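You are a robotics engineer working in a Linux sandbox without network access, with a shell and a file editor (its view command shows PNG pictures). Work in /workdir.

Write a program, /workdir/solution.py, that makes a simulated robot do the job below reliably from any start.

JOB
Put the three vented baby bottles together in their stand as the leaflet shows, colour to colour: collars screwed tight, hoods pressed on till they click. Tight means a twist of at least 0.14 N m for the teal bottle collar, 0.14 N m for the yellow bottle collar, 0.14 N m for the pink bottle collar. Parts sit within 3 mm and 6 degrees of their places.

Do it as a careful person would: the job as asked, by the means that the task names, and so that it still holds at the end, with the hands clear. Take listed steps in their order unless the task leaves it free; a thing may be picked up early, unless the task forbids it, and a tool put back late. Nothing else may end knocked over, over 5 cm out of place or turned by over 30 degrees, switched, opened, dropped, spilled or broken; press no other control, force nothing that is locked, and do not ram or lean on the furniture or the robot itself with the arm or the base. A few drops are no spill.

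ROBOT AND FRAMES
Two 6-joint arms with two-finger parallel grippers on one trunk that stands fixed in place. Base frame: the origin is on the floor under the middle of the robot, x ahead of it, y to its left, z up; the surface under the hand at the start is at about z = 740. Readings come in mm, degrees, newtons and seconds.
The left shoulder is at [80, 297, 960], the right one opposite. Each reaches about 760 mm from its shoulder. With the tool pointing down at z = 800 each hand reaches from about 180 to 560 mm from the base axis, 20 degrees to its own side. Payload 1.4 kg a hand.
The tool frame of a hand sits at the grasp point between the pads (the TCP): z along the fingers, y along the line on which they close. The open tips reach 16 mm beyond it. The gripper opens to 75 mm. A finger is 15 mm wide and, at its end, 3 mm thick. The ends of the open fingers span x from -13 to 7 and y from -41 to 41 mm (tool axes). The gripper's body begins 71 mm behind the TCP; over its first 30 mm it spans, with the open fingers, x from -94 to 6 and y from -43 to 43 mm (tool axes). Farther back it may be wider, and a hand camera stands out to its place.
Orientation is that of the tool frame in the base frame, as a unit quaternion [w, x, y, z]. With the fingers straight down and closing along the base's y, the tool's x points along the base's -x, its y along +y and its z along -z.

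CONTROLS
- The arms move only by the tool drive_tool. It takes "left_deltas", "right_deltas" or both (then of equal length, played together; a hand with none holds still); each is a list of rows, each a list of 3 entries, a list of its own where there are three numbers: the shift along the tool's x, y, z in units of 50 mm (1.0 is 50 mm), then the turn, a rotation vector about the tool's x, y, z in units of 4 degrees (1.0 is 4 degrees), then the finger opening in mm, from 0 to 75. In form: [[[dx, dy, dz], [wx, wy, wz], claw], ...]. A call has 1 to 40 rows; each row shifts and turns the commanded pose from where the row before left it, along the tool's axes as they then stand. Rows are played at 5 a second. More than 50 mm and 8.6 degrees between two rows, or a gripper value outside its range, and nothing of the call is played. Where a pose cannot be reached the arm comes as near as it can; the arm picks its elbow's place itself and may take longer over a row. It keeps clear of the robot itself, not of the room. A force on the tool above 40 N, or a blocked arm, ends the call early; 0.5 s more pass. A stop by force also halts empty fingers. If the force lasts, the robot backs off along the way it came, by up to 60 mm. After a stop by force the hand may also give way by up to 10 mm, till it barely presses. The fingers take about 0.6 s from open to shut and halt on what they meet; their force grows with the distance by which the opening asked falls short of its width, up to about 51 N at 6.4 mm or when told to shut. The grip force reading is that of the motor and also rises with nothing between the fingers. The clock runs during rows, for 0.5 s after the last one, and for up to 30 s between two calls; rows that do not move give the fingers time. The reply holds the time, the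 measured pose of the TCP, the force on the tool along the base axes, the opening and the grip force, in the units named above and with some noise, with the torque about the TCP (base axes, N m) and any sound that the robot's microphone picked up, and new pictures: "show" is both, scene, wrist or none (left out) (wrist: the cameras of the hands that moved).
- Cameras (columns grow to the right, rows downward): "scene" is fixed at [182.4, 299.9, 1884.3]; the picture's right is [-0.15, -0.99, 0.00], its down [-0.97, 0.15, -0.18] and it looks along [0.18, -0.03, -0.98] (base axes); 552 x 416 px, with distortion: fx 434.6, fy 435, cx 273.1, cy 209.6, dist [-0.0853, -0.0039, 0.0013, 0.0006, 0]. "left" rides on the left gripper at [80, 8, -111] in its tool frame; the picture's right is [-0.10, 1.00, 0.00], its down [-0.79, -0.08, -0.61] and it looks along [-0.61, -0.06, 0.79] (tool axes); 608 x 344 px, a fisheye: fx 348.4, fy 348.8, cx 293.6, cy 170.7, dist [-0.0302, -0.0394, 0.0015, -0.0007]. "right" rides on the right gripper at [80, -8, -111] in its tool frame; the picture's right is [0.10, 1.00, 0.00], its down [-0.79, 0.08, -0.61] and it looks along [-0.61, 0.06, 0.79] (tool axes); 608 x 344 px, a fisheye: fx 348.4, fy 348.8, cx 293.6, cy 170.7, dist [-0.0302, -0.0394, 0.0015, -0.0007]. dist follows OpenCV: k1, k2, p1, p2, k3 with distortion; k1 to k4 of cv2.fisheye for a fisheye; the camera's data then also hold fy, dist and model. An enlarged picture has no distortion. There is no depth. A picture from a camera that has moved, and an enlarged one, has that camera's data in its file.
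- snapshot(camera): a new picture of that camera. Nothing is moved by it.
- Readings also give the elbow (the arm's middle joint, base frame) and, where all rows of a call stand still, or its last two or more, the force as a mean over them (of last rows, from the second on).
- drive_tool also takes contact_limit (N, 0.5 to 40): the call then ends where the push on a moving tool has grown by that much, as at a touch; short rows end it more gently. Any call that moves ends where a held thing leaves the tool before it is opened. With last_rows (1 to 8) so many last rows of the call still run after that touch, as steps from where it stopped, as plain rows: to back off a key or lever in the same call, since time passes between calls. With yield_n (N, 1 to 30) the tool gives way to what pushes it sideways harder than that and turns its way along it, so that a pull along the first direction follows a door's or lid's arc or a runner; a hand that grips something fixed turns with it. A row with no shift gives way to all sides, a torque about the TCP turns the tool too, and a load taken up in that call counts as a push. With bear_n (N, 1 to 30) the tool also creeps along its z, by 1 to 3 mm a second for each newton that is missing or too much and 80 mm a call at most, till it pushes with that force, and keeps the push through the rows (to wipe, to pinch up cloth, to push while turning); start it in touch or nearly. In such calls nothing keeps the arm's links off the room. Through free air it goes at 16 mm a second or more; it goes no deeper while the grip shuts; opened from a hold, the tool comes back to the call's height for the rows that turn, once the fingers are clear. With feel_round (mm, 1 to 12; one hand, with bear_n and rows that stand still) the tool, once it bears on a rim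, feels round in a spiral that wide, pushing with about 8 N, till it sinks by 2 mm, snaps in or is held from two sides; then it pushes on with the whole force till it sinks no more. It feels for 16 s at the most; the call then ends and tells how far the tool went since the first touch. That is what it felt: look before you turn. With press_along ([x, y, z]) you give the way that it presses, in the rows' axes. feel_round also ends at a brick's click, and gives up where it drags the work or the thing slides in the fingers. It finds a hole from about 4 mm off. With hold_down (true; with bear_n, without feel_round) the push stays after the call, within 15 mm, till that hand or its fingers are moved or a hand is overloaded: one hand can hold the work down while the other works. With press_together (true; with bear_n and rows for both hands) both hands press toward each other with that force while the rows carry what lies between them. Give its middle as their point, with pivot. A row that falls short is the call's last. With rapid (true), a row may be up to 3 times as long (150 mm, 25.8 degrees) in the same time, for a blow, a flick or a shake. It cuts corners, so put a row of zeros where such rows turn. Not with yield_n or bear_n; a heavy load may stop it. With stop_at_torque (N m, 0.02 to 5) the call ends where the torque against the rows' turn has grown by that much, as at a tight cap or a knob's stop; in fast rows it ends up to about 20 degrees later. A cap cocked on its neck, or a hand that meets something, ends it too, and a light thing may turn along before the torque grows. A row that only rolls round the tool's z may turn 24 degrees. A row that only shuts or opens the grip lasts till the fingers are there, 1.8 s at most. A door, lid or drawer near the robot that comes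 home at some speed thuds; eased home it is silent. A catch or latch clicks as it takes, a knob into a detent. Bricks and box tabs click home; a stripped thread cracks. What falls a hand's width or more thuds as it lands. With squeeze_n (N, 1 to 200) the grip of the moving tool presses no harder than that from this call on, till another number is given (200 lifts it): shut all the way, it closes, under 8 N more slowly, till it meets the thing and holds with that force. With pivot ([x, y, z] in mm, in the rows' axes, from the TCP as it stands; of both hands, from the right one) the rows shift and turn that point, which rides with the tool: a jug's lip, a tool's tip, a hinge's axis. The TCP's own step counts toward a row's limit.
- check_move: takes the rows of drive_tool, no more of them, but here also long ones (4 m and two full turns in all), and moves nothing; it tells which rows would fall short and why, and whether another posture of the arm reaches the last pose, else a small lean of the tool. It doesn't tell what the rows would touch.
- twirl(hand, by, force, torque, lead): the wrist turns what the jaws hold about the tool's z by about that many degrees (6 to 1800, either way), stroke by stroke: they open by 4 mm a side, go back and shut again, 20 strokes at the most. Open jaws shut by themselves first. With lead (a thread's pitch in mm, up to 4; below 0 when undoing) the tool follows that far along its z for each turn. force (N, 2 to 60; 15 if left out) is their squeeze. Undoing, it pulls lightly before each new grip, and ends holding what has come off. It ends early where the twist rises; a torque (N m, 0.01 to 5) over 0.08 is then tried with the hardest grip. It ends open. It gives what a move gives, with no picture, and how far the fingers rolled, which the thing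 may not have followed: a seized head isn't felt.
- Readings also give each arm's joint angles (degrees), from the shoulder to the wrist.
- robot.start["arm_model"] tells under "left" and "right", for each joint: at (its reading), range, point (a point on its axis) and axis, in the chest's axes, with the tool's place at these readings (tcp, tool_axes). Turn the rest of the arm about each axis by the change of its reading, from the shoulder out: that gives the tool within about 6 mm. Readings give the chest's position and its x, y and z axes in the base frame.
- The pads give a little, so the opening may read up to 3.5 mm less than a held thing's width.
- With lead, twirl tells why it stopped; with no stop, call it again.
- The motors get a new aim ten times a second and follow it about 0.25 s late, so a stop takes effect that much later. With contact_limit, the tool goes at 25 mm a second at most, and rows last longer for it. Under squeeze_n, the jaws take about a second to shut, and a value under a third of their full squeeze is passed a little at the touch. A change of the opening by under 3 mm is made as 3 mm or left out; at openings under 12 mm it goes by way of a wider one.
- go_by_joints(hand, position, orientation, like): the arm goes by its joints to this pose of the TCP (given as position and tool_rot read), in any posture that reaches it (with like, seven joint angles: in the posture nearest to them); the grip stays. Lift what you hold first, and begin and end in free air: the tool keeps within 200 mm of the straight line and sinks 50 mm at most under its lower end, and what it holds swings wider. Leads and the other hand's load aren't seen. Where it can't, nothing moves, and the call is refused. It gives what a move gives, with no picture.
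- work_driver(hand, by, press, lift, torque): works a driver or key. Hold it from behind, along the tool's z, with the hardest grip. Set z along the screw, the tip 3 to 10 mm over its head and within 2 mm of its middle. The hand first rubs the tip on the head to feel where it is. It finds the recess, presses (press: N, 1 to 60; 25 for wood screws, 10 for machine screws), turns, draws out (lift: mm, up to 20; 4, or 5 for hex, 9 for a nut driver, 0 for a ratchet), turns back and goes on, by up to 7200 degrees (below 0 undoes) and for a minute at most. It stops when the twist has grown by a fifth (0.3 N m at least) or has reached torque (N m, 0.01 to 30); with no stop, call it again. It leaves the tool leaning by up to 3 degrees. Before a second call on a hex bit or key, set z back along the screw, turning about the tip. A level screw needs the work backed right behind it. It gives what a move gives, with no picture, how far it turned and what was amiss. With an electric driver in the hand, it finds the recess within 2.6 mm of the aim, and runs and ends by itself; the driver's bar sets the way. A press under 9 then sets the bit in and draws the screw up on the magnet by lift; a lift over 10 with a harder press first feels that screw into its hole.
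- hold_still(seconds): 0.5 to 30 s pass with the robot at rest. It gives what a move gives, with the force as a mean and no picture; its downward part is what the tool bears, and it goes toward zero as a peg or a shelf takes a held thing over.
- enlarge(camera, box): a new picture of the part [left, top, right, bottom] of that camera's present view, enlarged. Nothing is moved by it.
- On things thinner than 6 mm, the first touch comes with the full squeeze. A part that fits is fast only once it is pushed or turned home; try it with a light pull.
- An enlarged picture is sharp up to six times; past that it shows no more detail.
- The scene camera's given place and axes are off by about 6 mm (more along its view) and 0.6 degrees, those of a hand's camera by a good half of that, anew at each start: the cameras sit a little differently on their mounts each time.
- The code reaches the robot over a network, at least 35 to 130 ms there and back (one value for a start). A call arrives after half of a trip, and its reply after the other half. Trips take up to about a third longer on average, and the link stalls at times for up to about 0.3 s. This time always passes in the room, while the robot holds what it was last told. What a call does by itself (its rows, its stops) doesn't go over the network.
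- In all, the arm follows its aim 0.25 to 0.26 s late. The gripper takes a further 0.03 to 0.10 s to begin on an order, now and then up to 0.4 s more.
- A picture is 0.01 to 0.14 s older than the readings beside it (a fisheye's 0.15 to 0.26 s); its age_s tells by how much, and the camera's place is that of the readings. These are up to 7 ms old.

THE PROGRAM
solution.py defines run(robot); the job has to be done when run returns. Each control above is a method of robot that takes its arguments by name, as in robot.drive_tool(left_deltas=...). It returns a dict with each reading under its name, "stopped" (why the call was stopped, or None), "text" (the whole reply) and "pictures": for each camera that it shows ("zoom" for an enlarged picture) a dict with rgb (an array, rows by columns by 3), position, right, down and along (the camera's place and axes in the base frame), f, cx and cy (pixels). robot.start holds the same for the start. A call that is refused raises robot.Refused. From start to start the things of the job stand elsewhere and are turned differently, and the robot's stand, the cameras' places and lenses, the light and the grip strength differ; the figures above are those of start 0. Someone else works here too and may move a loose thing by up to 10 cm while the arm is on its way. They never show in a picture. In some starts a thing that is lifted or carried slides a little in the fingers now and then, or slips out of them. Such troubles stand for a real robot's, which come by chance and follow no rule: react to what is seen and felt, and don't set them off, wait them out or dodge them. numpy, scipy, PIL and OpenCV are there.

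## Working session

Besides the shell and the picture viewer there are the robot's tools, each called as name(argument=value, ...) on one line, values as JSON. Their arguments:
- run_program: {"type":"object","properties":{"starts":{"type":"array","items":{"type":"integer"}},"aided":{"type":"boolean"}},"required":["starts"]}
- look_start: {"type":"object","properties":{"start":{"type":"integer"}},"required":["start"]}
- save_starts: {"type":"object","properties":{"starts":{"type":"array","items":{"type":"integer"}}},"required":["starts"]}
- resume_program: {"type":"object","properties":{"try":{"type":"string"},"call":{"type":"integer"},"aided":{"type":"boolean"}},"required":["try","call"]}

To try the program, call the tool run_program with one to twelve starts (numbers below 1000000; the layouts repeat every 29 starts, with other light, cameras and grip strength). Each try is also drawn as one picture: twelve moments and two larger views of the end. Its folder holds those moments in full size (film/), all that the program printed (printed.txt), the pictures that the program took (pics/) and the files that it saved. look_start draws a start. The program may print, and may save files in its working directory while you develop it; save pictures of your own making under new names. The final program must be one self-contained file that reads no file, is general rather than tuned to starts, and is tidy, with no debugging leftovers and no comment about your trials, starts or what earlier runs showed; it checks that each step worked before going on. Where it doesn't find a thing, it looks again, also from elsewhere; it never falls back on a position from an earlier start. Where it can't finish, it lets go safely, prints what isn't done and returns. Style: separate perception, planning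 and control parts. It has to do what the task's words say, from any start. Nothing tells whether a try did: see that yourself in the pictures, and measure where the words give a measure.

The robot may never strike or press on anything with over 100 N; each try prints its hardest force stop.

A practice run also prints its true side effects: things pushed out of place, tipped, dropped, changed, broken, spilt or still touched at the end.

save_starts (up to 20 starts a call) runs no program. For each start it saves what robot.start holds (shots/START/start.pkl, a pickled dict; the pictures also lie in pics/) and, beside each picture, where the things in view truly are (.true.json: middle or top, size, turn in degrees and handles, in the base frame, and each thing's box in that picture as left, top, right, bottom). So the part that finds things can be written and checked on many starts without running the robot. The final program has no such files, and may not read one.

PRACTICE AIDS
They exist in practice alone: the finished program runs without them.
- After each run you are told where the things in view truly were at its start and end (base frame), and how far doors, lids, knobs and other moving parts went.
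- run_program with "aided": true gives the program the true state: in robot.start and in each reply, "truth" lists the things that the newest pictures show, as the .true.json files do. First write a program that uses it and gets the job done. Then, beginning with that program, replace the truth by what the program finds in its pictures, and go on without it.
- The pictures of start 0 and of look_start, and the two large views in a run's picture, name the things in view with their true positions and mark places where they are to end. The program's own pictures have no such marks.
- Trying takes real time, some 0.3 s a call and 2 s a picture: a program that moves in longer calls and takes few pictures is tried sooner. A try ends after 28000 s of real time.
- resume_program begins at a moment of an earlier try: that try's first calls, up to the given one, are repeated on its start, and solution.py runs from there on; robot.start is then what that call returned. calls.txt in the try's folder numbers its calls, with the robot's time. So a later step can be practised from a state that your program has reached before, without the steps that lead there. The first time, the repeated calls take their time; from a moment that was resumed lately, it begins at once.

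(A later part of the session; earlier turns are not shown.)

```bash
cd /workdir && cat src/f_planning.py
```

```text
# ======================================================================================
# Planning: how to hold each part, which arm takes it, and the ways between the things.
# ======================================================================================

class Setback(Exception):
    """A step did not work out; the job looks again and retries it."""


LEANS = np.array([-30, -20, -10, 0, 8, 15, 22, 28, 34, 40, 45, 49, 52, 55, 64]) * DEG
SIDE_LEANS = np.array([-150, -135, -120, -105, -90, -75, -60, -45, 78, 90, 105, 120, 135, 150]) * DEG
APPROACH = 75.0
HEADROOM = 14.0
PARKED = {"left": np.array([65, -35, 130, 70, 0, 0]) * DEG, "right": np.array([-12, -35, 130, 70, 0, 0]) * DEG}
WAITING = {"left": np.array([25, -12, 108, 72, 0, 0]) * DEG, "right": np.array([-5, -12, 108, 72, 0, 0]) * DEG}
LOOKOUTS = {"left": np.array([(-20, -10, 110, 76, 0, -20), (-32, 10, 82, 76, -10, -40), (-10, 20, 70, 70, 0, -15),
                              (-8, 10, 82, 76, 0, -40), (2, 20, 72, 76, 10, 5), (20, 18, 80, 62, 0, -40)]) * DEG,
            "right": np.array([(40, -10, 102, 76, 0, 40), (30, 20, 72, 76, -10, 0), (0, 10, 90, 70, 0, -40),
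                               (-10, -10, 110, 76, 10, -20)]) * DEG}

Move = collections.namedtuple("Move", "cost side part held spot")
Move.__doc__ = "An arm takes a part so that it sits as held in the tool's frame; spot is a stopover, if any."


def opening_for(place):
    """How far the fingers open round a part at a place; round an upright vent, wider than its flange."""
    return 54.0 if place.kind == "vent" and place.axis[2] > 0.9 else HANDLING[place.kind].width + 18


def in_hand(part, lean, height=None):
    """A part in the frame of the tool that pinches it with this lean against its axis."""
    axis = UP @ tool_axes(0, lean)
    height = height or HANDLING[part.kind].grip + 2.2 * ramp(lean ** 2, 0, (50 * DEG) ** 2)
    return part.moved(PINCH - axis * height, axis)


def holds(part):
    """The ways to hold a part that serve to set it into its place."""
    return [in_hand(part, lean) for lean in LEANS]


def flat_holds(part):
    """Ways to fetch a part from afar. The flatter the hand lies, the higher it pinches a squat part."""
    grip = HANDLING[part.kind].grip
    lowest, highest = {"teat": (14, 18), "collar": (13, 17), "hood": (17, 27)}.get(part.kind, (grip, grip))
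    return [in_hand(part, *way) for way in np.linspace((54 * DEG, lowest), (61 * DEG, highest), 8)]


def side_holds(part):
    """More ways to hold a part, which only serve to lay it down elsewhere; a vent may be taken by its tube."""
    if part.kind != "vent":
        return [in_hand(part, lean, HANDLING[part.kind].grip) for lean in SIDE_LEANS]
    return [in_hand(part, lean * DEG) for lean in (-42, 78, 88, 97)] + [
        in_hand(part, lean, height) for lean in SIDE_LEANS if not -50 * DEG < lean < 85 * DEG for height in (36, 17)]


def ways_to_lie(part):
    return [resting(part, part.middle()[:2], OTHER_TILTS[part.kind][0] * DEG, yaw * DEG) for yaw in range(0, 360, 45)]


def ways_to_tip(part):
    """Places on the rim of its foot from which a squat part that is let go falls upright."""
    yaws = range(-90, 91, 45) if part.kind in ("teat", "collar", "hood") else ()
    return [resting(part, part.foot[:2], 30 * DEG, yaw * DEG) for yaw in yaws]


def comes_to_stand(place):
    return place.axis[2] > 0.8


def centred(held):
    """A part in the tool's frame, once the closing fingers have brought it square and to their middle."""
    height, axis = pinched_at(held), unit(held.axis * [1, 0, 1])
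    return held.moved(held.at(height) * [1, 0, 1] - height * axis, axis)


def carrying(held, place, axes, spins=0.0):
    """The tool's pose nearest to these axes that has the held part at a place, then spun round the part's axis."""
    frame = place.axes()
    axes = frame @ rot_z(spins) @ frame.T @ swing(axes @ held.axis, place.axis) @ axes
    return place.foot - axes @ held.foot, axes


def way_out(place, axes):
    """The shift that takes a part clear of the table, of what it sits in or of what it lies under."""
    if place.kind == "vent" and abs(place.axis[2]) < 0.9:
        return HEADROOM * UP - axes[..., 2] * [90, 90, 8]
    if place.foot[2] < TABLE + 4 or place.axis[2] < 0.9:
        return HEADROOM * UP - 20 * axes[..., 2]
    return (HEADROOM + HANDLING[place.kind].entry) * UP


def to_be_seen(held, place):
    """The point down to which the hand's camera has to see a part: the pinch, and on the table the middle too."""
    return place.at(min(pinched_at(held), place.shape.height / (2 if place.foot[2] < TABLE + 4 else 1)))


def filled(corners, spacing):
    """Points on all lines between the corners of a convex body."""
    share = np.linspace(0, 1, 40)[:, None, None, None]
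    points = (corners[:, None] * share + corners * (1 - share)).reshape(-1, 3)
    return points[np.unique(np.round(points / spacing), axis=0, return_index=True)[1]]


def box(low, high):
    return np.array(list(itertools.product(*zip(low, high))), float)


@functools.lru_cache(maxsize=None)
def hand_points(side, opening):
    """Points on the fingers, the gripper's body and its camera, in the tool's frame."""
    finger = np.vstack([filled(piece, spacing) for piece, spacing in zip(FINGER_PIECES, (3, 9, 22))])
    fingers = [(finger + [0, opening / 2, 0]) * [1, sign, 1] for sign in (-1, 1)]
    body = filled(box((-74, -30, -230), (-14, 30, -90)), 30)
    bracket = np.linspace((0, 0, -125), (87, -8 * SIDES[side], -124), 10)
    camera = bracket[-1] + filled(box([-12] * 3, [12] * 3), 12) @ rot_y(38 * DEG)
    return np.vstack([*fingers, body, camera, bracket])


WRIST_POINTS = np.vstack([filled(box((25, -30, -30), (92, 30, 30)), 20),
                          filled(box((-34, -38, 40), (34, 38, 108)), 30)])


def strain(q):
    """How awkward postures are: near a joint's limit, with the wrist far round or the elbow almost straight."""
    margin = freedom(q)
    cost = (8 * DEG / np.maximum(margin, DEG)) ** 2 + (q[..., 4] / (45 * DEG)) ** 2 + (q[..., 5] / (110 * DEG)) ** 2
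    cost += (np.maximum(58 * DEG - q[..., 2], 0) / (10 * DEG)) ** 2
    return np.where(margin > 2.5 * DEG, cost, np.inf)


class Terrain:
    """How high things stand over each spot of the table, grown by several margins."""

    CELL, CORNER, SIZE = 2.0, np.array([60.0, -700.0]), np.array([440, 780])
    MARGINS = np.array([0, 2, 4, 7, 11, 16, 24])
    PENALTIES = np.array([300, 50, 16, 6, 2.2, 0.8, 0.25, 0])

    def __init__(self, points, wall):
        heights = np.zeros(self.SIZE, np.float32)
        np.maximum.at(heights, self.cells(points), points[:, 2])
        x, y = self.CORNER[:, None, None] + self.CELL * np.indices(self.SIZE)
        heights[(x < 165) & (np.abs(y) < 425)] = 895
        heights[np.hypot(x - 60, np.abs(y) - 300) < 62] = 1010
        heights[(y < wall) | (x > 900) | (x > 790) & (y < -280)] = 1200
        discs = (cv2.getStructuringElement(cv2.MORPH_ELLIPSE, (m // 2 * 2 + 1,) * 2) for m in self.MARGINS)
        self.levels = np.dstack([cv2.dilate(heights, disc) + m for disc, m in zip(discs, self.MARGINS.tolist())])

    def cells(self, points):
        index = np.clip(((points[..., :2] - self.CORNER) / self.CELL + 0.5).astype(int), 0, self.SIZE - 1)
        return index[..., 0], index[..., 1]

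    def crowding(self, points, table_weights=1.0):
        """A cost for each set of points that grows as it nears something."""
        kept = (points[..., 2:] > self.levels[self.cells(points)]).all(-2).sum(-1)
        over_table = np.searchsorted(self.MARGINS, ((points[..., 2] - TABLE + 3) * table_weights - 3).min(-1))
        return self.PENALTIES[np.minimum(kept, over_table)]

    def cost(self, cloud, tcps, axes):
        """The crowding of points in a tool's frame at some poses; the fingertips may brush the table."""
        return self.crowding(tcps[..., None, :] + cloud @ axes.swapaxes(-1, -2), 1 + 11 * ramp(cloud[:, 2], -30, 0))

    def arm_cost(self, side, cloud, q, tcps, axes):
        """The same with the housings of the wrist's motors and the other hand in its parking place."""
        wrists = tcps - axes @ WRIST_TO_TCP
        housings = wrists[..., None, :] + WRIST_POINTS @ link_axes(np.nan_to_num(q)).swapaxes(-1, -2)
        other_hand = forward(OTHER_SIDE[side], PARKED[OTHER_SIDE[side]])[0]
        apart = np.linalg.norm((np.array([tcps, wrists]) - other_hand)[..., :2], axis=-1).min(0)
        return np.maximum(self.cost(cloud, tcps, axes), self.crowding(housings)) + 300 * ramp(-apart, -250, -150) ** 2

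    def sight_cost(self, eyes, point):
        """A cost for each eye whose line of sight to a point is cut."""
        lines = point + unit(eyes - point)[..., None, :] * np.arange(45, 260, 6)[:, None]
        return np.minimum(self.crowding(lines, 9.0), 20) / 4


class Planner:
    """Chooses grips, stopovers and routes from what the eyes know."""

    RAISE, UNFOLD = np.array([(0, -1, 0, 0.8, 0, 0), (0, 0, -1, 0.8, 0, 0)]) * DEG
    LIFTS = np.array([(0, 0), (4, 0), (9, 0), (15, 0), (23, 0), (5, 8), (10, 18), (14, 32)])
    SPINS = np.arange(360, 0, -6) * DEG
    DIRECT, AWKWARD, HOPELESS = 22.0, 70.0, 200.0

    def __init__(self, eyes, arms):
        self.eyes, self.arms, self.wall = eyes, arms, WALL
        self.failed_grips = []

    def reluctance(self, side, held):
        """A cost for an arm, and more so for a grip, that has failed several times since the job last got on."""
        alike = [angle_between(held.axis, failed.axis) < 10 * DEG
                 for failed_side, failed in self.failed_grips if (failed_side, failed.kind) == (side, held.kind)]
        return 8 * max(sum(alike) - 1, 0) + 4 * max(len(alike) - 3, 0)

    def terrain(self, without=None, more=()):
        """The terrain of all things but a part itself and those on one plumb line with it."""
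        bodies = self.eyes.atlas.bodies + self.eyes.stacked()
        self.wall = min([self.wall] + [body.foot[1] - 110 for body in bodies if self.eyes.merits.get(body, 0) > 2])
        ring = heading(np.arange(0, 360, 3) * DEG)
        plates = [well.at(8) + radius * ring for well in self.eyes.known("well") for radius in (36, 45)]
        bodies = [body for body in bodies if without is None or flat_distance(body.middle(), without.middle()) > 12]
        return Terrain(np.vstack([np.zeros((1, 3)), *plates, *more]
                                 + [thing.points(2.5) for thing in bodies + self.eyes.slabs]), self.wall)

    def cloud(self, arm):
        hand = hand_points(arm.side, round(arm.gap))
        return np.vstack([hand, arm.held.points(8)]) if arm.held else hand

    def spin_costs(self, side, held, place, terrain, approach=True, lift=True):
        """The cost of holding a part at a place at each spin, with the empty hand's approach and the lift out."""
        model, cloud = self.arms[side].model, hand_points(side, opening_for(place))
        tcps, axes = carrying(held, place, np.eye(3), self.SPINS)
        poses = np.array([tcps + way_out(place, axes)] * lift
                         + [tcps - k * APPROACH * axes[..., 2] for k in ((0, 0.4, 1) if approach else (0,))])
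        q = model.joints(poses, axes)
        costs = strain(q).max(0)
        fit = np.isfinite(costs)
        if fit.any():
            costs[fit] += terrain.arm_cost(side, cloud, q[:, fit], poses[:, fit], axes[fit]).max(0)
            costs[fit] += terrain.sight_cost(poses[-1, fit] + axes[fit] @ model.mount()[0], to_be_seen(held, place))
            if abs(place.axis[2]) < 0.9:
                costs[fit] += terrain.cost(held.points(8), poses[0, fit], axes[fit])
        return costs, axes

    def stance(self, side, held, place, terrain=None):
        """The least cost of having a held part at a place, and the tool's axes for it."""
        costs, axes = self.spin_costs(side, held, place, terrain or self.terrain(place))
        return costs.min(), axes[costs.argmin()]

    def grips(self, place, terrain=None, ways=holds):
        """For each arm and each way to hold it, the cost of having a part at this place."""
        terrain = terrain or self.terrain(place)
        return np.array([[self.stance(side, held, place, terrain)[0] for held in ways(place)] for side in SIDES])

    def seatings(self, seat):
        """The same for a seat. Leaning far out, a camera can't tell distance and a wrist can't press hard;
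        leaning back, the part hides its seat."""
        steep = {"teat": (34, 50), "collar": (34, 50), "hood": (38, 58)}.get(seat.kind, (42, 75))
        return self.grips(seat) + 30 * ramp(LEANS / DEG, *steep) + 30 * ramp(-LEANS / DEG, 3, 28)

    def move(self, part, costs, spot=None, ways=holds):
        """The best of the grips that have these costs."""
        costs = costs + (((LEANS - 12 * DEG) / (25 * DEG)) ** 2 if ways is holds else 5)
        costs += [[self.reluctance(side, held) for held in ways(part)] for side in SIDES]
        arm, way = np.unravel_index(costs.argmin(), costs.shape)
        return Move(costs.min(), list(SIDES)[arm], part, ways(part)[way], spot)

    def free_spots(self, part, terrain, count):
        """Upright places for a part on free table, the roomiest and most central first."""
        spots = np.array(list(itertools.product(range(270, 531, 20), range(-240, 461, 20), [TABLE])))
        costs = np.hypot(spots[:, 0] - 370, spots[:, 1] * 0.6) / 50
        for radius, height, weight in ((28, 1, 1), (50, 1, 0.01), (75, 50, 0.01), (110, 60, 0.005)):
            disc = np.vstack([heading(np.arange(24) * 15 * DEG) * radius * k for k in (1, 0.5)])
            costs += weight * terrain.crowding(spots[:, None] + disc + height * UP, 99.0)
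        chosen = []
        for spot in spots[np.argsort(costs)]:
            if len(chosen) < count and all(flat_distance(spot, other.foot) > 45 for other in chosen):
                chosen.append(part.moved(spot, UP))
        return chosen

    def best_move(self, errands):
        """The best first move for any of the errands (part, seat, added cost) and its seat; by stopovers if need be."""
        grips, seatings, tips = map(functools.lru_cache(maxsize=None), (self.grips, self.seatings, ways_to_tip))
        choices = [(self.move(part, grips(part) + seatings(seat) + extra), seat) for part, seat, extra in errands]
        part, seat, extra = min(errands, key=lambda each: grips(each[0]).min() + seatings(each[1]).min() + each[2])
        terrain = self.terrain(part)

        def best():
            return min(choices, key=lambda choice: choice[0].cost)

        def onward(spot):
            return self.move(spot, grips(spot, terrain, holds) + seatings(seat)).cost + extra + 6

        def shift(start, goal, rest, ways):
            return self.move(start, grips(start, terrain, ways) + grips(goal, terrain, ways) + rest, goal, ways)

        def ways_up(start, spot):
            tipped = itertools.product(() if comes_to_stand(start) else tips(spot), (holds, side_holds))
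            return [shift(start, spot, onward(spot), ways) for ways in (holds, flat_holds)] + [
                shift(start, goal, onward(spot) + 6, ways) for goal, ways in tipped]

        for spot in self.free_spots(part, terrain, 6 if stands(part) else 3) if best()[0].cost > self.DIRECT else ():
            choices += [(move, seat) for move in ways_up(part, spot)]
        for spot in self.free_spots(part, terrain, 3) if best()[0].cost > self.AWKWARD else ():
            for laid in ways_to_lie(spot):
                rest = min(onward(laid), *(move.cost + 15 for move in ways_up(laid, spot))) + 15
                choices += [(shift(part, laid, rest, ways), seat) for ways in (holds, side_holds)]
        return best()

    def stopover(self, arm):
        """A place on the table for the part in an arm's hand: upright if that can be done."""
        terrain = self.terrain()
        spots = self.free_spots(arm.held, terrain, 14)
        places = [(spot, 0) for spot in spots] + [(place, 50) for place in ways_to_lie(spots[0])]
        places += [(place, 8) for spot in spots[:3] for place in ways_to_tip(spot)]
        return min(places, key=lambda each: self.stance(arm.side, arm.held, each[0], terrain)[0] + each[1])[0]

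    def can_seat(self, arm, seat):
        """Whether an arm can set its part on a seat as it holds it, or about as well as any grip could."""
        cost = self.stance(arm.side, arm.held, seat)[0]
        return cost < self.AWKWARD or cost < min(self.grips(seat).min() + self.DIRECT, self.HOPELESS)

    def stroke(self, side, held, place, terrain, approach):
        """The widest clockwise turn round a part's axis: its cost, the tool's axes at its start, and its angle."""
        costs, axes = self.spin_costs(side, held, place, terrain, approach=False, lift=False)
        ends = 0.3 * self.spin_costs(side, held, place, terrain, lift=False)[0] if approach else costs
        best = (np.inf, axes[0], 0)
        for steps in (25, 20, 16, 13, 10, 8, 6, 4):
            all_along = [np.roll(costs, -k) for k in range(steps + 1)]
            worst = np.max(all_along + [ends, np.minimum(np.roll(ends, -steps), 20)], axis=0) + 60 / steps
            best = min(best, (worst.min(), axes[worst.argmin()], steps * 6 * DEG), key=lambda choice: choice[0])
        return best

    def screwing(self, collar):
        """The arm, the grip, the first axes and the angle of the strokes that run a collar down in the stand."""
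        terrain, choices = self.terrain(collar), []
        for side, lean in itertools.product(SIDES, LEANS[LEANS > 0]):
            held = in_hand(collar, lean)
            cost, axes, angle = self.stroke(side, held, collar, terrain, approach=True)
            cost += ((lean - 14 * DEG) / (15 * DEG)) ** 2 + self.reluctance(side, held)
            choices.append((cost, side, held, axes, angle))
        best = min(choices, key=lambda choice: choice[0])
        if best[0] > self.HOPELESS:
            raise Setback(f"no way to turn the {collar}")
        return best[1:]

    def meeting(self, arm, helper):
        """Where an arm holds a bottle out: the place, the arm's axes and stroke, and its helper's grip and axes."""
        terrain, choices, s = self.terrain(), [], SIDES[arm.side]
        held = in_hand(arm.held, 90 * DEG, 32)
        for x, y, z, bearing, tilt in itertools.product((340, 390), (20, 70), (900, 940, 980), (55, 80), (50, 65)):
            axis = UP * np.cos(tilt * DEG) - heading(s * bearing * DEG) * np.sin(tilt * DEG)
            place = arm.held.moved(np.array([x, -s * y, z]) - axis * HANDLING["capped"].grip, axis)
            cost, axes, angle = self.stroke(arm.side, arm.held, place, terrain, approach=False)
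            costs, helper_axes = self.spin_costs(helper.side, held, place, terrain)
            cost += costs.min() + 3 * terrain.crowding(place.points(8) - 12 * UP) + z / 60
            choices.append((cost, place, axes, angle, held, helper_axes[costs.argmin()]))
        return min(choices, key=lambda choice: choice[0])[1:]

    def vantages(self, arm, body, near):
        """Postures near a given one from which a hand's camera sees a part from several sides, the best first."""
        point = body.at(0.7 * body.shape.height)
        bearing = np.arctan2(*(point - arm_base(arm.side))[1::-1])
        turns, leans, aside, far = np.array(list(itertools.product(
            np.arange(-60, 61, 20) * DEG, np.arange(-25, 46, 14) * DEG, (-0.36, 0.36) if arm.held else (0,),
            (260, 320, 400)))).T
        axes = tool_axes(bearing + turns, leans)
        rays = np.einsum("nij,nj->ni", axes, unit(np.c_[np.full(len(far), -0.42), aside, np.ones(len(far))]))
        eyes = point - far[:, None] * rays
        tcps = eyes - axes @ arm.model.mount()[0]
        q, terrain, chosen = arm.model.joints(tcps, axes), self.terrain(), []
        costs = (strain(q) + np.nan_to_num(np.abs(q - near).max(1)) + leans ** 2 + far / 80
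                 + np.maximum(900 - tcps[:, 2], 0) / 8 + 2 * self.terrain(body).sight_cost(eyes, point)
                 + 3 * terrain.arm_cost(arm.side, self.cloud(arm), q, tcps - 15 * UP, axes))
        while len(chosen) < 3 and costs.min() < 100:
            chosen.append(q[costs.argmin()])
            costs = costs + 30 * ramp(rays @ rays[costs.argmin()], np.cos(35 * DEG), 1)
        return chosen

    def above(self, q):
        """Postures above a given one, reached by the shoulder and, where it is well bent, by the elbow too."""
        return q + self.LIFTS @ [self.RAISE, self.UNFOLD * ramp(q[2], 55 * DEG, 105 * DEG)]

    def route(self, arm, goal, more=()):
        """A path of joint angles to a goal that rises over whatever is in the way."""
        if not freedom(goal) > 0:
            raise Setback("a place is out of reach")
        paths = []
        for first, last in itertools.product(self.above(arm.q), self.above(goal)):
            corners = np.clip([arm.q, first, last, goal], JOINT_LOW, JOINT_HIGH)
            legs = np.vstack([np.linspace(a, b, n) for a, b, n in zip(corners, corners[1:], (6, 24, 6))])
            paths.append(np.vstack([(legs[:-2] + legs[1:-1] + legs[2:]) / 3, goal]))
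        tcps, axes = arm.model.tool(np.array(paths))
        crowding = self.terrain(more=more).arm_cost(arm.side, self.cloud(arm), np.array(paths), tcps - 10 * UP, axes)
        steps = sum(np.linalg.norm(np.diff(track, axis=1, prepend=track[:, :1]), axis=2)
                    for track in (tcps, 60 * axes[..., 2]))
        return paths[(steps * (1 + 6 * crowding)).sum(1).argmin()]
```

```bash
cd /workdir && cat src/e_eyes.py; cat exp/trace.py; cat tmp/f2.py
```

```text
# ======================================================================================
# Perception, part 4: taking pictures and keeping track of every part.
# ======================================================================================

INVENTORY = [(kind, colour) for kind in ("well", "collar", "hood") for colour in COLOURS] \
    + [(kind, None) for kind in ("bottle", "vent", "teat")] * 3

Handling = collections.namedtuple("Handling", "grip width least squeeze seat entry narrow mouth slack capture")
Handling.__doc__ = """How a part is held and where it goes.

grip, width: the height at which it is pinched and its width there; least: the narrowest gap that still holds it;
squeeze: the force on it (N); seat: the height of its foot in the stand;
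entry: how far above that it is clear of what lies below; narrow: how far above that the close fit begins;
mouth: the height on the part of the rim that enters that fit;
slack: how much too high it may seem and be home (a collar may hang on the teat's bulb till it is run down);
capture: from how far aside it slips home by itself when it is let go or pressed.
"""
HANDLING = {"bottle": Handling(64.0, 52.0, 35, 25, 8.0, 24.0, 22.0, 0.0, 5.0, 0),
            "vent": Handling(86.2, 14.0, 4, 15, 44.0, 72.0, 4.0, 68.0, 1.8, 0),
            "teat": Handling(10.5, 30.4, 16, 8, 118.0, 13.0, 2.5, 0.0, 1.8, 1.3),
            "collar": Handling(9.5, 49.0, 35, 25, 109.0, 49.0, 8.0, 0.0, 6.2, 0),
            "capped": Handling(105.5, 49.0, 35, 35, 8.0, 24.0, 22.0, 0.0, 5.0, 0),
            "hood": Handling(13.0, 50.5, 35, 30, 120.0, 38.0, 3.0, 0.0, 2.0, 2.3)}
RESTS_ON = {"bottle": None, "vent": "bottle", "teat": "vent", "collar": "teat", "capped": None, "hood": "capped"}

DOUBTED = 0.5

Sighting = collections.namedtuple("Sighting", "misfit part")


def top_of(well):
    return well.stack[-1].kind if well.stack else None


def takes(well, part):
    """Whether a part is the one that goes into a well next."""
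    return part.kind != "well" and part.colour in (None, well.colour) and RESTS_ON[part.kind] == top_of(well)


def misfit(part, seat, squeezed=False):
    """How badly a part sits on its seat; under 1 is good. In the fingers it may hover a little above it."""
    how = HANDLING[part.kind]
    above, aside = (part.at(how.mouth) - seat.at(how.mouth))[2], flat_distance(part.at(how.mouth), seat.foot)
    slack = 4.2 if squeezed and aside < how.capture else how.slack
    tilt = angle_between(part.axis, UP) / ((4.5 if squeezed else 3.8) * DEG)
    return max(above / slack, aside / (8.0 if how.narrow > 20 else 3.5), tilt)


def pinched_at(held):
    """The height at which a part, given in the tool's frame, is between the fingertips."""
    return (PINCH - held.foot) @ held.axis


def nearer_to(seen, expected, height, eye, share, most):
    """A picture tells distance poorly: a part moved along its ray by a share of the way to its expected distance."""
    ray = unit(seen.at(height) - eye)
    return seen.moved(seen.foot + ray * np.clip(share * (expected.at(height) - seen.at(height)) @ ray, -most, most))


def at_likely_distance(seen, expected, height, eye):
    """A held part, moved along its ray to agree with how it was taken, give or take a slide downward."""
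    ray, off = unit(seen.at(height) - eye), seen.at(height) - expected.at(height)
    weights, trust = np.array([0.8, 0.8, 2.0]) ** -2, 1.6 ** -2
    step = -(off * weights) @ ray / ((ray * weights) @ ray + trust)
    return seen.moved(seen.foot + step * ray) if (off + step * ray) ** 2 @ weights + trust * step ** 2 < 8 else seen


class Eyes:
    """Knows what is where: the loose parts and wells (in the atlas), what the wells hold, and the fixtures."""

    def __init__(self, robot, arms, atlas):
        self.robot, self.arms, self.atlas = robot, arms, atlas
        self.stacks = {colour: [] for colour in COLOURS}
        self.inventory = list(INVENTORY)
        self.slabs, self.merits, self.confirmed = [], {}, []
        self.thorough = False

    def known(self, kind, colour=None):
        """The loose parts or wells of a kind, the surest first."""
        bodies = [body for body in self.atlas.bodies if body.kind == kind and colour in (None, body.colour)]
        return sorted(bodies, key=lambda body: -self.merits[body])

    def well(self, colour):
        return next(iter(self.known("well", colour)), None)

    def held(self):
        return [arm.held.carried(*arm.pose()) for arm in self.arms.values() if arm.held]

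    def stacked(self, least_merit=0):
        return [part for well in self.known("well") if self.merits[well] > least_merit for part in well.contents()]

    def lying_on(self, well):
        """Loose parts that have come to rest askew in a well or on what it holds."""
        return [body for body in self.atlas.bodies
                if body.kind != "well" and self.merits[body] > 1 and flat_distance(body.middle(), well.foot) < 22]

    def things(self):
        return self.atlas.bodies + self.stacked() + self.slabs

    def note(self, body, merit=1.0, spread=(30, 30, 0.3)):
        if body.kind == "well":
            body.stack = self.stacks[body.colour]
        self.atlas.add(body, spread)
        self.merits[body] = merit

    def doubt(self, bodies):
        """Has these parts count as missing, so that the next views are searched for them."""
        self.merits.update({body: DOUBTED for body in bodies if body in self.merits})

    def forget(self, body):
        if body in self.merits:
            self.atlas.remove(body)
            del self.merits[body]

    def patterns(self, entries):
        return [Body(kind, colour, np.zeros(3), stack=self.stacks[colour] if kind == "well" else ())
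                for kind, colour in dict.fromkeys(entries)]

    def missing(self):
        """Patterns of the parts that haven't been seen in one place at least twice."""
        present = [body for body in self.atlas.bodies if self.merits[body] > 1]
        present += [part for stack in self.stacks.values() for part in stack] + self.held()
        return self.patterns((kind, colour) for kind, colour in self.inventory if self.inventory.count((kind, colour))
                             > sum(body.kind == kind and colour in (None, body.colour) for body in present))

    def unite(self, colour):
        """From now on a bottle and what is screwed onto it count as one part."""
        for entry in (("bottle", None), ("vent", None), ("teat", None), ("collar", colour)):
            self.inventory.remove(entry)
        self.inventory.append(("capped", colour))
        self.stacks[colour][:] = [Body("capped", colour, self.stacks[colour][0].foot)]

    def scene_view(self):
        """The scene camera's picture of the table, put together from enlarged tiles."""
        whole = View(self.robot.start["pictures"]["scene"])
        corners = whole.project(list(itertools.product((150, 480, 820), (-550, 100, 750), (TABLE, TABLE + 120))))
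        low, high = np.maximum(corners.min(0), 0), np.minimum(corners.max(0), whole.size)
        cuts = [np.linspace(a, b, int((b - a) / 220) + 2) for a, b in zip(low, high)]
        boxes = [np.clip([left - 8, top - 8, right + 8, bottom + 8], 0, np.tile(whole.size, 2))
                 for left, right in zip(cuts[0], cuts[0][1:]) for top, bottom in zip(cuts[1], cuts[1][1:])]
        view = View(mosaic([self.robot.enlarge(camera="scene", box=box.astype(int).tolist())["pictures"]["zoom"]
                            for box in boxes]))
        return view, SceneCamera(view)

    def hand_view(self, arm, calibrate):
        picture = self.robot.snapshot(camera=arm.side)["pictures"][arm.side]
        if calibrate:
            self.atlas.learn_mount(arm.side, picture, arm.gap)
        return View(picture), HandCamera(arm.side, arm.q, arm.slack)

    def look(self, arm=None, survey=False, toppled=False):
        """Takes a picture with a hand's camera or the scene's and brings the knowledge up to date by it."""
        view, camera = self.hand_view(arm, survey) if arm else self.scene_view()
        view.eye, view.axes = camera.pose(self.atlas.state[Atlas.COLUMNS[camera.name]])
        if arm:
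            hide_fingers(view, *arm.pose(), arm.gap)
        self.atlas.orient(view, camera, self.things() + self.held())
        self.confirmed = self.review(view, camera, 10 if arm and not survey else 30)
        wanted = self.patterns(self.inventory) if survey else self.missing()
        if wanted:
            self.discover(view, camera, wanted, toppled)
        if toppled:
            self.search_seats(view)
        return view

    def review(self, view, camera, most):
        """Learns from the parts that are where they were, and forgets those where the bare table shows."""
        screens = self.things() + self.held()
        confirmed = self.atlas.learn(view, camera, screens, most)
        for body in self.atlas.landmarks(view):
            others = besides(screens, body)
            if body in confirmed and not miscoloured(view, body, others):
                self.merits[body] += 1
                if body.kind == "bottle":
                    body.colour = band_colour(view, body, others) or body.colour
            elif body in confirmed or (colour_share(view, body, others, view.palette().maps["table"]) or 0) > 0.7:
                self.forget(body)
        return [body for body in confirmed if body in self.merits]

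    def discover(self, view, camera, wanted, toppled):
        """Searches a view for parts; a find takes the place of a like part that wasn't confirmed in that spot."""
        doubtful = besides(self.atlas.landmarks(view), *self.confirmed)
        known = besides(self.atlas.bodies, *doubtful) + self.stacked(DOUBTED) + self.held()
        manners = [upright] + [fallen] * toppled + [leaning] * (toppled and self.thorough)
        found, new = find_parts(Plan([view]), wanted, known, self.slabs, manners), []
        for body, merit in found.items():
            rivals = [other for other in doubtful if other in self.merits and material(other) == material(body)
                      and overlap_in(view, body, other)]
            if self.ruled_out(body, rivals):
                continue
            if body.kind == "bottle":
                body.colour = band_colour(view, body, known + besides(found, body))
            for rival in rivals:
                self.forget(rival)
                if rival.kind == body.kind and body.colour in (None, rival.colour):
                    rival.foot, rival.axis, body = body.foot, body.axis, rival
            self.note(body, merit, (30, 30, 0.3 if stands(body) else 2))
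            new.append(body)
        if any(body.kind == "well" for body in new):  # the stand has moved, so its other wells have too
            for well in [well for well in self.known("well") if self.merits[well] == DOUBTED]:
                self.forget(well)
        self.confirmed += self.atlas.learn(view, camera, self.things() + self.held(), among=new)

    def ruled_out(self, find, rivals):
        """Whether a find is at odds with what is known: in a sure part's place, or a well far from the stand."""
        far = [well for well in self.known("well") if find.kind == "well" and flat_distance(well.foot, find.foot) > 200]
        return (any(self.merits[body] > 2.5 for body in rivals + far)
                or any(clash(find, body) for body in besides(self.atlas.bodies, *rivals)))

    def screens(self, part):
        """All things but the one that stands for this part."""
        return [thing for thing in self.things() + self.held() if not (
            isinstance(thing, Body) and thing.kind == part.kind and np.allclose(thing.foot, part.foot, atol=9))]

    def locate(self, view, guess, sway=0.0, spread=(3, 3, 2), faint=False):
        """A close measurement of a part that is about where it is thought to be, or None if it doesn't show there.

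        With faint, a weak outline will do where it has the right colour within.
        """
        others = self.screens(guess)
        near, far = (Fit(view, start, others, spread, sway) for start in (guess, confirm(view, guess, others)[1]))
        fit = far if far.quality > near.quality + 0.1 else near
        needed = 0.3 if faint and has_its_colour(view, fit.body, others) else 0.5
        return fit.body if fit.quality > needed and fit.count >= 25 else None

    def relocate(self, view, part, height):
        """A part between the open fingers, moved to where the view shows its point at this height."""
        shifts = np.array(list(itertools.product(np.arange(-6, 6.1, 2), repeat=3)))
        fit = seek(view, part, self.screens(part), [np.zeros(3)], shifts, (3, 3, 3), height)
        if fit.quality < 0.55 or fit.count < 25:
            return part
        step = nearer_to(fit.body, part, height, view.eye, 0.5, 1.5).at(height) - part.at(height)
        return part.moved(part.foot + step)

    def seat(self, view, well, part):
        """Where a part belongs in a well, going by the bottle under it where the view shows that."""
        base = well.contents()[0] if well.stack and part.kind not in ("bottle", "capped") else well
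        seen = self.locate(view, base, spread=(1.5, 1.5, 1)) or base
        return part.moved(seen.at(HANDLING[part.kind].seat - (base.foot - well.foot)[2]), UP)

    def find_on_seat(self, view, seat):
        """The part that is on a seat, askew or not, or None."""
        others = self.screens(seat)
        turns = [np.zeros(3)] + [tilt * DEG * heading(k * 45 * DEG) for tilt in (9, 18) for k in range(8)]
        shifts = np.array(list(itertools.product((-4, -2, 0, 2, 4), (-4, -2, 0, 2, 4), np.arange(-4, 13, 1.5))))
        fit = seek(view, seat, others, turns, shifts, (2, 2, 3), HANDLING[seat.kind].mouth)
        needed = 0.55 if has_its_colour(view, fit.body, others) else 0.75
        return fit.body if fit.quality > needed and fit.count >= 25 else None

    def audit(self, view, well):
        """The top part in a well as a view shows it and how badly it sits, or None if it doesn't show."""
        seat = self.seat(view, well, well.stack[-1])
        seen = self.find_on_seat(view, seat)
        if seen is None:
            return None
        seen = nearer_to(seen, seat, HANDLING[seat.kind].mouth, view.eye, 1, 2.8)
        return Sighting(misfit(seen, seat), seen)

    def collar_height(self, view, well):
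        """How high over the well's foot a view shows the collar's foot; infinite if it doesn't show."""
        bottle, *_, collar = well.contents()
        bottle, collar = self.locate(view, bottle), self.locate(view, collar.moved(collar.at(-3)), 2 * DEG)
        return well.stack[0].foot[2] + (collar.foot - bottle.foot)[2] if bottle and collar else np.inf

    def search_seats(self, view):
        """Notes as loose any missing part that has dropped onto its seat."""
        for well, part in itertools.product(self.known("well"), self.missing()):
            if takes(well, part):
                seen = self.find_on_seat(view, self.seat(view, well, part))
                if seen and not any(body.kind == seen.kind and clash(body, seen) for body in self.atlas.bodies):
                    self.note(seen, 0.9, (2, 2, 2))

    def refit_held(self, view, arm):
        """Measures how a part sits in the fingers, where it may have slid or swung; tells whether it shows there."""
        tcp, axes = arm.pose()
        across, give = axes[:, 1], max(1 - arm.gap / HANDLING["teat"].width, 0) * (arm.held.kind == "teat")

        def around(held):
            part, slides = held.carried(tcp, axes), itertools.product(np.arange(-24, 6.1, 1.2), (-4, -2, 0, 2, 4))
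            return seek(view, part, self.things(), np.arange(-50, 51, 5)[:, None] * DEG * across,
                        np.array(list(slides)) @ [part.axis, np.cross(across, part.axis)], (1, 1, 2),
                        pinched_at(held), np.eye(3) - give * np.outer(across, across))

        fit = around(arm.held)
        if fit.quality < 0.6 and arm.held is not arm.taken:
            fit = max(fit, around(arm.taken), key=lambda choice: choice.quality + 0.1 * (choice is fit))
        if fit.quality > 0.5:
            seen = at_likely_distance(fit.body, arm.taken.carried(tcp, axes), pinched_at(arm.held), view.eye)
            arm.held = seen.within(tcp, axes)
        return fit.quality > 0.33


# ---- development tracing (not part of the final program)
import pickle, time, re, traceback, os
np.set_printoptions(precision=1,suppress=True,linewidth=200)
_LOG=open('log.txt','w'); _S=dict(n=0,clock=0,truth=None,depth=0,pic=0)
def log(*a): print('#%d %.0fs'%(_S['n'],_S['clock']),' '*_S['depth'],*a,file=_LOG,flush=True)
class Logged:
    def __init__(s,robot): s.r=robot; s.start=robot.start; s.Refused=robot.Refused
    def __getattr__(s,name):
        f=getattr(s.r,name)
        def g(**kw):
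            r=f(**kw); _S['n']+=1; _S['clock']=r.get('clock',_S['clock'])
            if name=='snapshot': _S['picture']=r['pictures'][kw['camera']]
            if r.get('truth') and name!='drive_tool': _S['truth']=r['truth']
            extra=[l for l in r['text'].split('\n') if l and not re.match(r'(stops so far|clock|left_|right_|chest|taken|left joints|right joints|[\d.]+ times)',l)]
            if extra or r['stopped']: log('[%s]'%name,extra)
            return r
        return g
def tnear(p,r=40):
    return ' | '.join('%s %s t%d z%s'%(t['name'].split()[-1],np.array(t['centre']).astype(int),t['tilt'],t['foot_top_z'][0]) for t in _S['truth'] or [] if flat_distance(t['centre'],p)<r)
def overlay(view,bodies,name,scale=1.0):
    im=cv2.resize(view.rgb[...,::-1],None,fx=scale,fy=scale,interpolation=cv2.INTER_CUBIC).copy()
    for b in bodies:
        try: px=Edges.of(view,b,[o for o in bodies if o is not b]).pixels
        except Exception: continue
        for u in px: cv2.circle(im,tuple(np.round(((u+.5)*scale-.5)*16).astype(int)),9,(0,0,255),-1,cv2.LINE_AA,4)
    cv2.imwrite(name,im)
def desc(x):
    if isinstance(x,Body): return '%s@%s'%(x,x.foot)+('' if abs(x.axis[2])>.9999 else ' ax%s'%(x.axis/DEG))
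    if isinstance(x,Arm): return x.side
    if isinstance(x,Move): return 'Move(%.0f %s %s lean%.0f %s)'%(x.cost,x.side,desc(x.part),np.arctan2(-x.held.axis[0],-x.held.axis[2])/DEG,desc(x.spot) if x.spot else '')
    return '' if isinstance(x,(View,np.ndarray)) else str(x)
def wrap(cls,name,before=None,after=None,nest=False):
    f=getattr(cls,name)
    def g(self,*a,**k):
        if before: before(self,*a,**k)
        _S['depth']+=nest
        try: r=f(self,*a,**k)
        finally: _S['depth']-=nest
        if after: after(self,r,*a,**k)
        return r
    setattr(cls,name,g)
for _n in ('pick','put_down','insert','run_down','tighten','recover'): wrap(Hands,_n,lambda s,*a,_n=_n:log(_n.upper(),*map(desc,a)),nest=True)
wrap(Job,'search',lambda s:log('SEARCH',s.eyes.missing()),lambda s,r:log('searched; missing',s.eyes.missing()),True)
wrap(Job,'survey',after=lambda s,r:log('SURVEY',[(b,int(s.eyes.merits[b])) for b in s.eyes.atlas.bodies if s.eyes.merits[b]<3],'missing',s.eyes.missing(),'slabs',[x.frame[0] for x in s.eyes.slabs[::4]],'shift',[m.errors[ArmModel.SHIFT] for m in s.eyes.atlas.models.values()]))
_fits=[]
wrap(Arm,'read',after=lambda s,r,reply:setattr(s,'force',np.array(reply[s.side+'_wrist_force'])))
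wrap(Fit,'__init__',after=lambda s,r,*a,**k:_fits.append(s) or _fits.__delitem__(slice(0,-8)))
def _look(s,view,arm=None,**k):
    _S['pic']=_S['n']; _S['view']=view; overlay(view,s.atlas.landmarks(view)[:12]+s.stacked()+s.held(),'v%04d.jpg'%_S['n'])
wrap(Eyes,'look',after=_look)
def _loc(s,r,view,guess,*a,**k):
    f=_fits[-1]; _S['locs']=_S.get('locs',[])[-3:]+[(r,max(x.quality for x in _fits[-2:]))]
    if not r and f.count>24 or f.quality<.65 and f.count>24 or np.linalg.norm(f.body.foot-guess.foot)>2.5: log('locate',guess,'q%.2f n%d'%(f.quality,f.count),'d',f.body.foot-guess.foot,*(['ax',f.body.axis[:2]/DEG] if abs(f.body.axis[2])<.99999 else []),'' if r else 'FAILED')
    if not r and f.count>24: overlay(view,[f.body],'f%04d.jpg'%_S['n'],1.5)
wrap(Eyes,'locate',after=_loc)
def _rel(s,r,view,part,h):
    f=max(_fits,key=lambda f:f.quality+.1*(f is _fits[0])); ray=unit(part.at(h)-view.eye); side=unit(np.cross(UP,ray)); B=np.array([ray,side,np.cross(ray,side)])
    _S['rel']=(part.at(h),f.body.at(h),r.at(h),f.quality,ray); arm=min(s.arms.values(),key=lambda a:np.linalg.norm(a.where(PINCH)-part.at(h)))
    log('reloc',part.kind,'q%.2f n%d'%(f.quality,f.count),'ray/side/up',B@(f.body.at(h)-part.at(h)),'elbow %.0f'%(arm.q[2]/DEG),'' if r is not part else 'UNUSED')
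    if r is part: overlay(view,[f.body],'f%04d.jpg'%_S['n'],1.5)
wrap(Eyes,'relocate',lambda *a:_fits.clear(),_rel)
def _ref0(s,view,arm): _S['held']=arm.held; _fits.clear()
def _ref(s,r,view,arm):
    _S['hq']=max(f.quality for f in _fits)
    if not r: overlay(view,s.held(),'f%04d.jpg'%_S['n'],1.5)
    if len(_fits)>1 or not r or np.linalg.norm(arm.held.middle()-_S['held'].middle())>1.5: log('held q',np.array([f.quality*100 for f in _fits]).astype(int),'d',arm.held.middle()-_S['held'].middle(),'ang %.1f'%(angle_between(arm.held.axis,_S['held'].axis)/DEG),'' if r else 'FAILED')
wrap(Eyes,'refit_held',_ref0,_ref)
import sys
wrap(Eyes,'forget',lambda s,b:b in s.merits and _S['clock']>45 and sys._getframe(2).f_code.co_name!='pick' and log('FORGOT',desc(b),'in',sys._getframe(2).f_code.co_name,'merit %.1f'%s.merits[b]))
wrap(Eyes,'doubt',lambda s,b:sys._getframe(2).f_code.co_name=='inspect' and log('DOUBT',*map(desc,b)))
wrap(Eyes,'note',lambda s,b,*a:_S['clock']>45 and log('note',desc(b),a[:1]))
wrap(Arm,'settle',lambda s,*a:_S.update(n0=_S['n']),lambda s,r,spot,goal,*a:r and log('settle x%d'%(_S['n']-_S['n0']),'step mm',np.prod(s.fine_step(spot,goal),0)[Arm.FINE]))
def _tr0(s,goal,moved): _S['aim']=s.aim
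def _tr(s,r,goal,moved):
    d=_S.setdefault('drift',{}).setdefault(s.side,[np.eye(3),np.zeros(3)]); R=s.aim[1]@_S['aim'][1].T
    d[0],d[1]=R@d[0],R@(d[1]+[400,0,850]-_S['aim'][0])+s.aim[0]-[400,0,850]
    print(_S['n'],s.side,*np.round((s.q-goal)/DEG,2),*moved.astype(int),*np.round(d[1],2),*np.round(turn_of(d[0])/DEG,2),*np.round(s.q/DEG),file=_TRIM,flush=True)
_TRIM=open('trim.txt','w'); wrap(Arm,'trim',_tr0,_tr)
wrap(Hands,'close_on',lambda s,arm,part:_S.update(p0=arm.where(PINCH)),lambda s,r,arm,part:log('gap',arm.gap,'crept',arm.where(PINCH)-_S['p0']))
wrap(Eyes,'collar_height',after=lambda s,r,*a:log('collar height %.1f'%r))
wrap(Hands,'lower',after=lambda s,r,arm,well,*a:log('lowered',r[0],'F',arm.force))
def _route(s,path,arm,goal,more=()):
    tcps,axes=arm.model.tool(path); c=s.terrain(more=more).arm_cost(arm.side,s.cloud(arm),path,tcps-10*UP,axes)
    if c.max()>max(c[0],c[-1],6): log('ROUTE crowded',c[0],c.max(),c[-1],'at',c.argmax())
wrap(Planner,'route',after=_route)
wrap(Hands,'check_stand',lambda s:log('CHECK_STAND'),nest=True)
wrap(Hands,'press_home',after=lambda s,r,arm:log('pressed',r))
wrap(Arm,'orbit',after=lambda s,r,centre,axis,angle,*a,**k:log('orbit %.0f'%(angle/DEG),'off',s.where(PINCH)-centre,'M %.2f'%(s.moment@axis),'F',s.force))
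KIND=dict(bottle='bottle',tube='vent',teat='teat',collar='collar',hood='hood',stand='stand')
def tfind(kind,p):
    c=[t for t in _S['truth'] or [] if KIND.get(t['name'].split()[-1])==kind and np.linalg.norm(t['centre']-p)<35]
    return min(c,key=lambda t:np.linalg.norm(t['centre']-p)) if c else None
def _sight(s,r,arm,well):
    h=arm.held.carried(*arm.pose()); view=_S['view']; out=unit((h.middle()-view.eye)*[1,1,0]); B=np.array([out,np.cross(UP,out),UP])
    e=68 if h.kind=='vent' else 0; msg=['sight',h.kind,'lean %.0f'%(np.arccos(-arm.held.axis[2])/DEG),'est',B@(h.at(e)-r.at(e)),'tilt',(B@h.axis/DEG)[:2]]
    a,b=tfind(h.kind,h.middle()),tfind('bottle',well.at(62)) if well.stack and h.kind!='bottle' else None
    if a and b:
        true=np.array(a['centre'])-b['centre']+[0,0,54+8-HANDLING[h.kind].seat-h.shape.height/2]
        msg+=['ERR',B@(h.middle()-r.middle()-true),'truetilt',a['tilt']]
        pickle.dump(dict(pic=_S['picture'],eye=view.eye,axes=view.axes,pose=arm.pose(),gap=arm.gap,kind=h.kind,before=(_S['held'].foot,_S['held'].axis),after=(arm.held.foot,arm.held.axis),well=well.foot,stack=[(x.kind,x.foot) for x in well.stack],seat=r.foot,a=a,b=b,rel=_S.get('rel'),taken=(arm.taken.foot,arm.taken.axis)),open('s%04d.pkl'%_S['n'],'wb'))
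    log(*msg,'q%.0f'%(100*_S['hq']))
wrap(Hands,'sight_seat',after=_sight)
_cs=Hands.check_seated
def _check(s,arm,well):
    try: _cs(s,arm,well)
    finally: log('truth:',tnear(well.foot))
def _fos(s,r,view,seat):
    f=max(_fits,key=lambda f:f.quality); m=HANDLING[seat.kind].mouth
    log('onseat',seat,'q%.2f n%d'%(f.quality,f.count),'d',f.body.at(m)-seat.at(m),'ax',f.body.axis[:2]/DEG,'' if r else 'FAILED')
    if not r: overlay(view,[f.body],'f%04d.jpg'%_S['n'],1.5)
wrap(Eyes,'find_on_seat',lambda *a:_fits.clear(),_fos)
Hands.check_seated=_check
_print=print
def _p(*a): _S['setbacks']=_S.get('setbacks',0)+1; log('>>>',*a); _print(*a)
class Pick(pickle.Pickler):
    def reducer_override(s,o):
        if isinstance(o,Shape): return (str,('SHAPE',))
        if type(o).__module__==Job.__module__ and not isinstance(o,type):
            return (dict,(),None,None,iter([('__cls',type(o).__name__),('__vars',[(k,[*v.items()] if k=='merits' else v) for k,v in vars(o).items() if k!='robot'])]))
        return NotImplemented
def revive(o,robot,memo):
    if id(o) in memo: return memo[id(o)]
    if isinstance(o,dict) and '__cls' in o:
        c=globals()[o['__cls']]; x=memo[id(o)]=c.__new__(c)
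        for k,v in o['__vars']: v=revive(v,robot,memo); setattr(x,k,dict(v) if k=='merits' else v)
        if c is Body: x.shape=SHAPES[x.kind]
        elif c in (Rig,Eyes): x.robot=robot
        return x
    if isinstance(o,dict): x=memo[id(o)]={}; x.update({k:revive(v,robot,memo) for k,v in o.items()}); return x
    if isinstance(o,list): x=memo[id(o)]=[]; x.extend(revive(v,robot,memo) for v in o); return x
    if type(o) is tuple: return tuple(revive(v,robot,memo) for v in o)
    return o
def _ck(s,step):
    Pick(open('ck%04d.pkl'%_S['n'],'wb')).dump(s); log('== advance',step,'cpu %.0f'%time.process_time())
    if step==STOP_AT or _S['n']>STOP_N or _S.get('setbacks',0)>=STOP_SETBACKS: raise KeyboardInterrupt
wrap(Job,'advance',_ck)
RESUME=STOP_AT=RESUMES=PATCH=None; STOP_N=1150; STOP_SETBACKS=99
if os.path.exists('/workdir/exp/options.py'): exec(open('/workdir/exp/options.py').read())
def run(robot):
    global print,RESUME
    if RESUMES: RESUME='/workdir/runs/%s.pkl'%RESUMES[min(RESUMES,key=lambda t:abs(t-robot.start['clock']))]
    robot=Logged(robot); job=Job(robot)
    if RESUME:
        raw=pickle.load(open(RESUME,'rb')); job=revive(raw,robot,{}); Job.survey=lambda s:None; vars(job.rig).setdefault('thudded',False); _S['n']=int(RESUME[-8:-4])
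        if PATCH: PATCH(job,robot)
        robot.start=pickle.load(open(os.path.dirname(RESUME)+'/start.pkl','rb'))
    pickle.dump(dict(pictures=dict(scene=robot.start['pictures']['scene'])),open('start.pkl','wb'))
    print=lambda *a,**k: _print(*a,**k) if k else _p(*a)
    for phase in (job.carry_out,job.stand_back):
        try: phase()
        except (Setback,robot.Refused) as trouble: print('Stopping:',trouble)
        except KeyboardInterrupt: break
        except Exception: print(traceback.format_exc()[-900:]); break
    job.report()
_fs=Arm.fine_step
def _fine(s,spot,goal):
    r=_fs(s,spot,goal)
    if sys._getframe(1).f_code.co_name=='settle' and sys._getframe(1).f_locals['attempt']>=2: log('  fine',np.prod(r,0)[Arm.FINE],'q',s.q/DEG,'F',s.force,'M',np.round(s.moment*10))
    return r
Arm.fine_step=_fine
exec(open('/workdir/tmp/replay.py').read())
run='073_start215059'; job=load(run+'/ck0175'); E=job.eyes; P=job.planner
v=E.known('vent')[0]; T=P.terrain(v); m=P.arms['left'].model
for lean,held in zip(LEANS,holds(v)):
    c,ax=P.spin_costs('left',held,v,T)
    for k in np.where(c<60)[0]:
        tcp,a=carrying(held,v,ax[k]); q=m.joints(tcp,a); out=[]
        for back in (75,0):
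            eye=tcp-back*a[:,2]+a@m.mount()[0]
            out+=[float(T.sight_cost(eye[None],v.at(h))[0]) for h in (86,70,43)]
        print('lean %.0f az %.0f cost %.1f'%(lean/DEG,np.arctan2(a[1,2],a[0,2])/DEG,c[k]),q/DEG,np.array(out))
```

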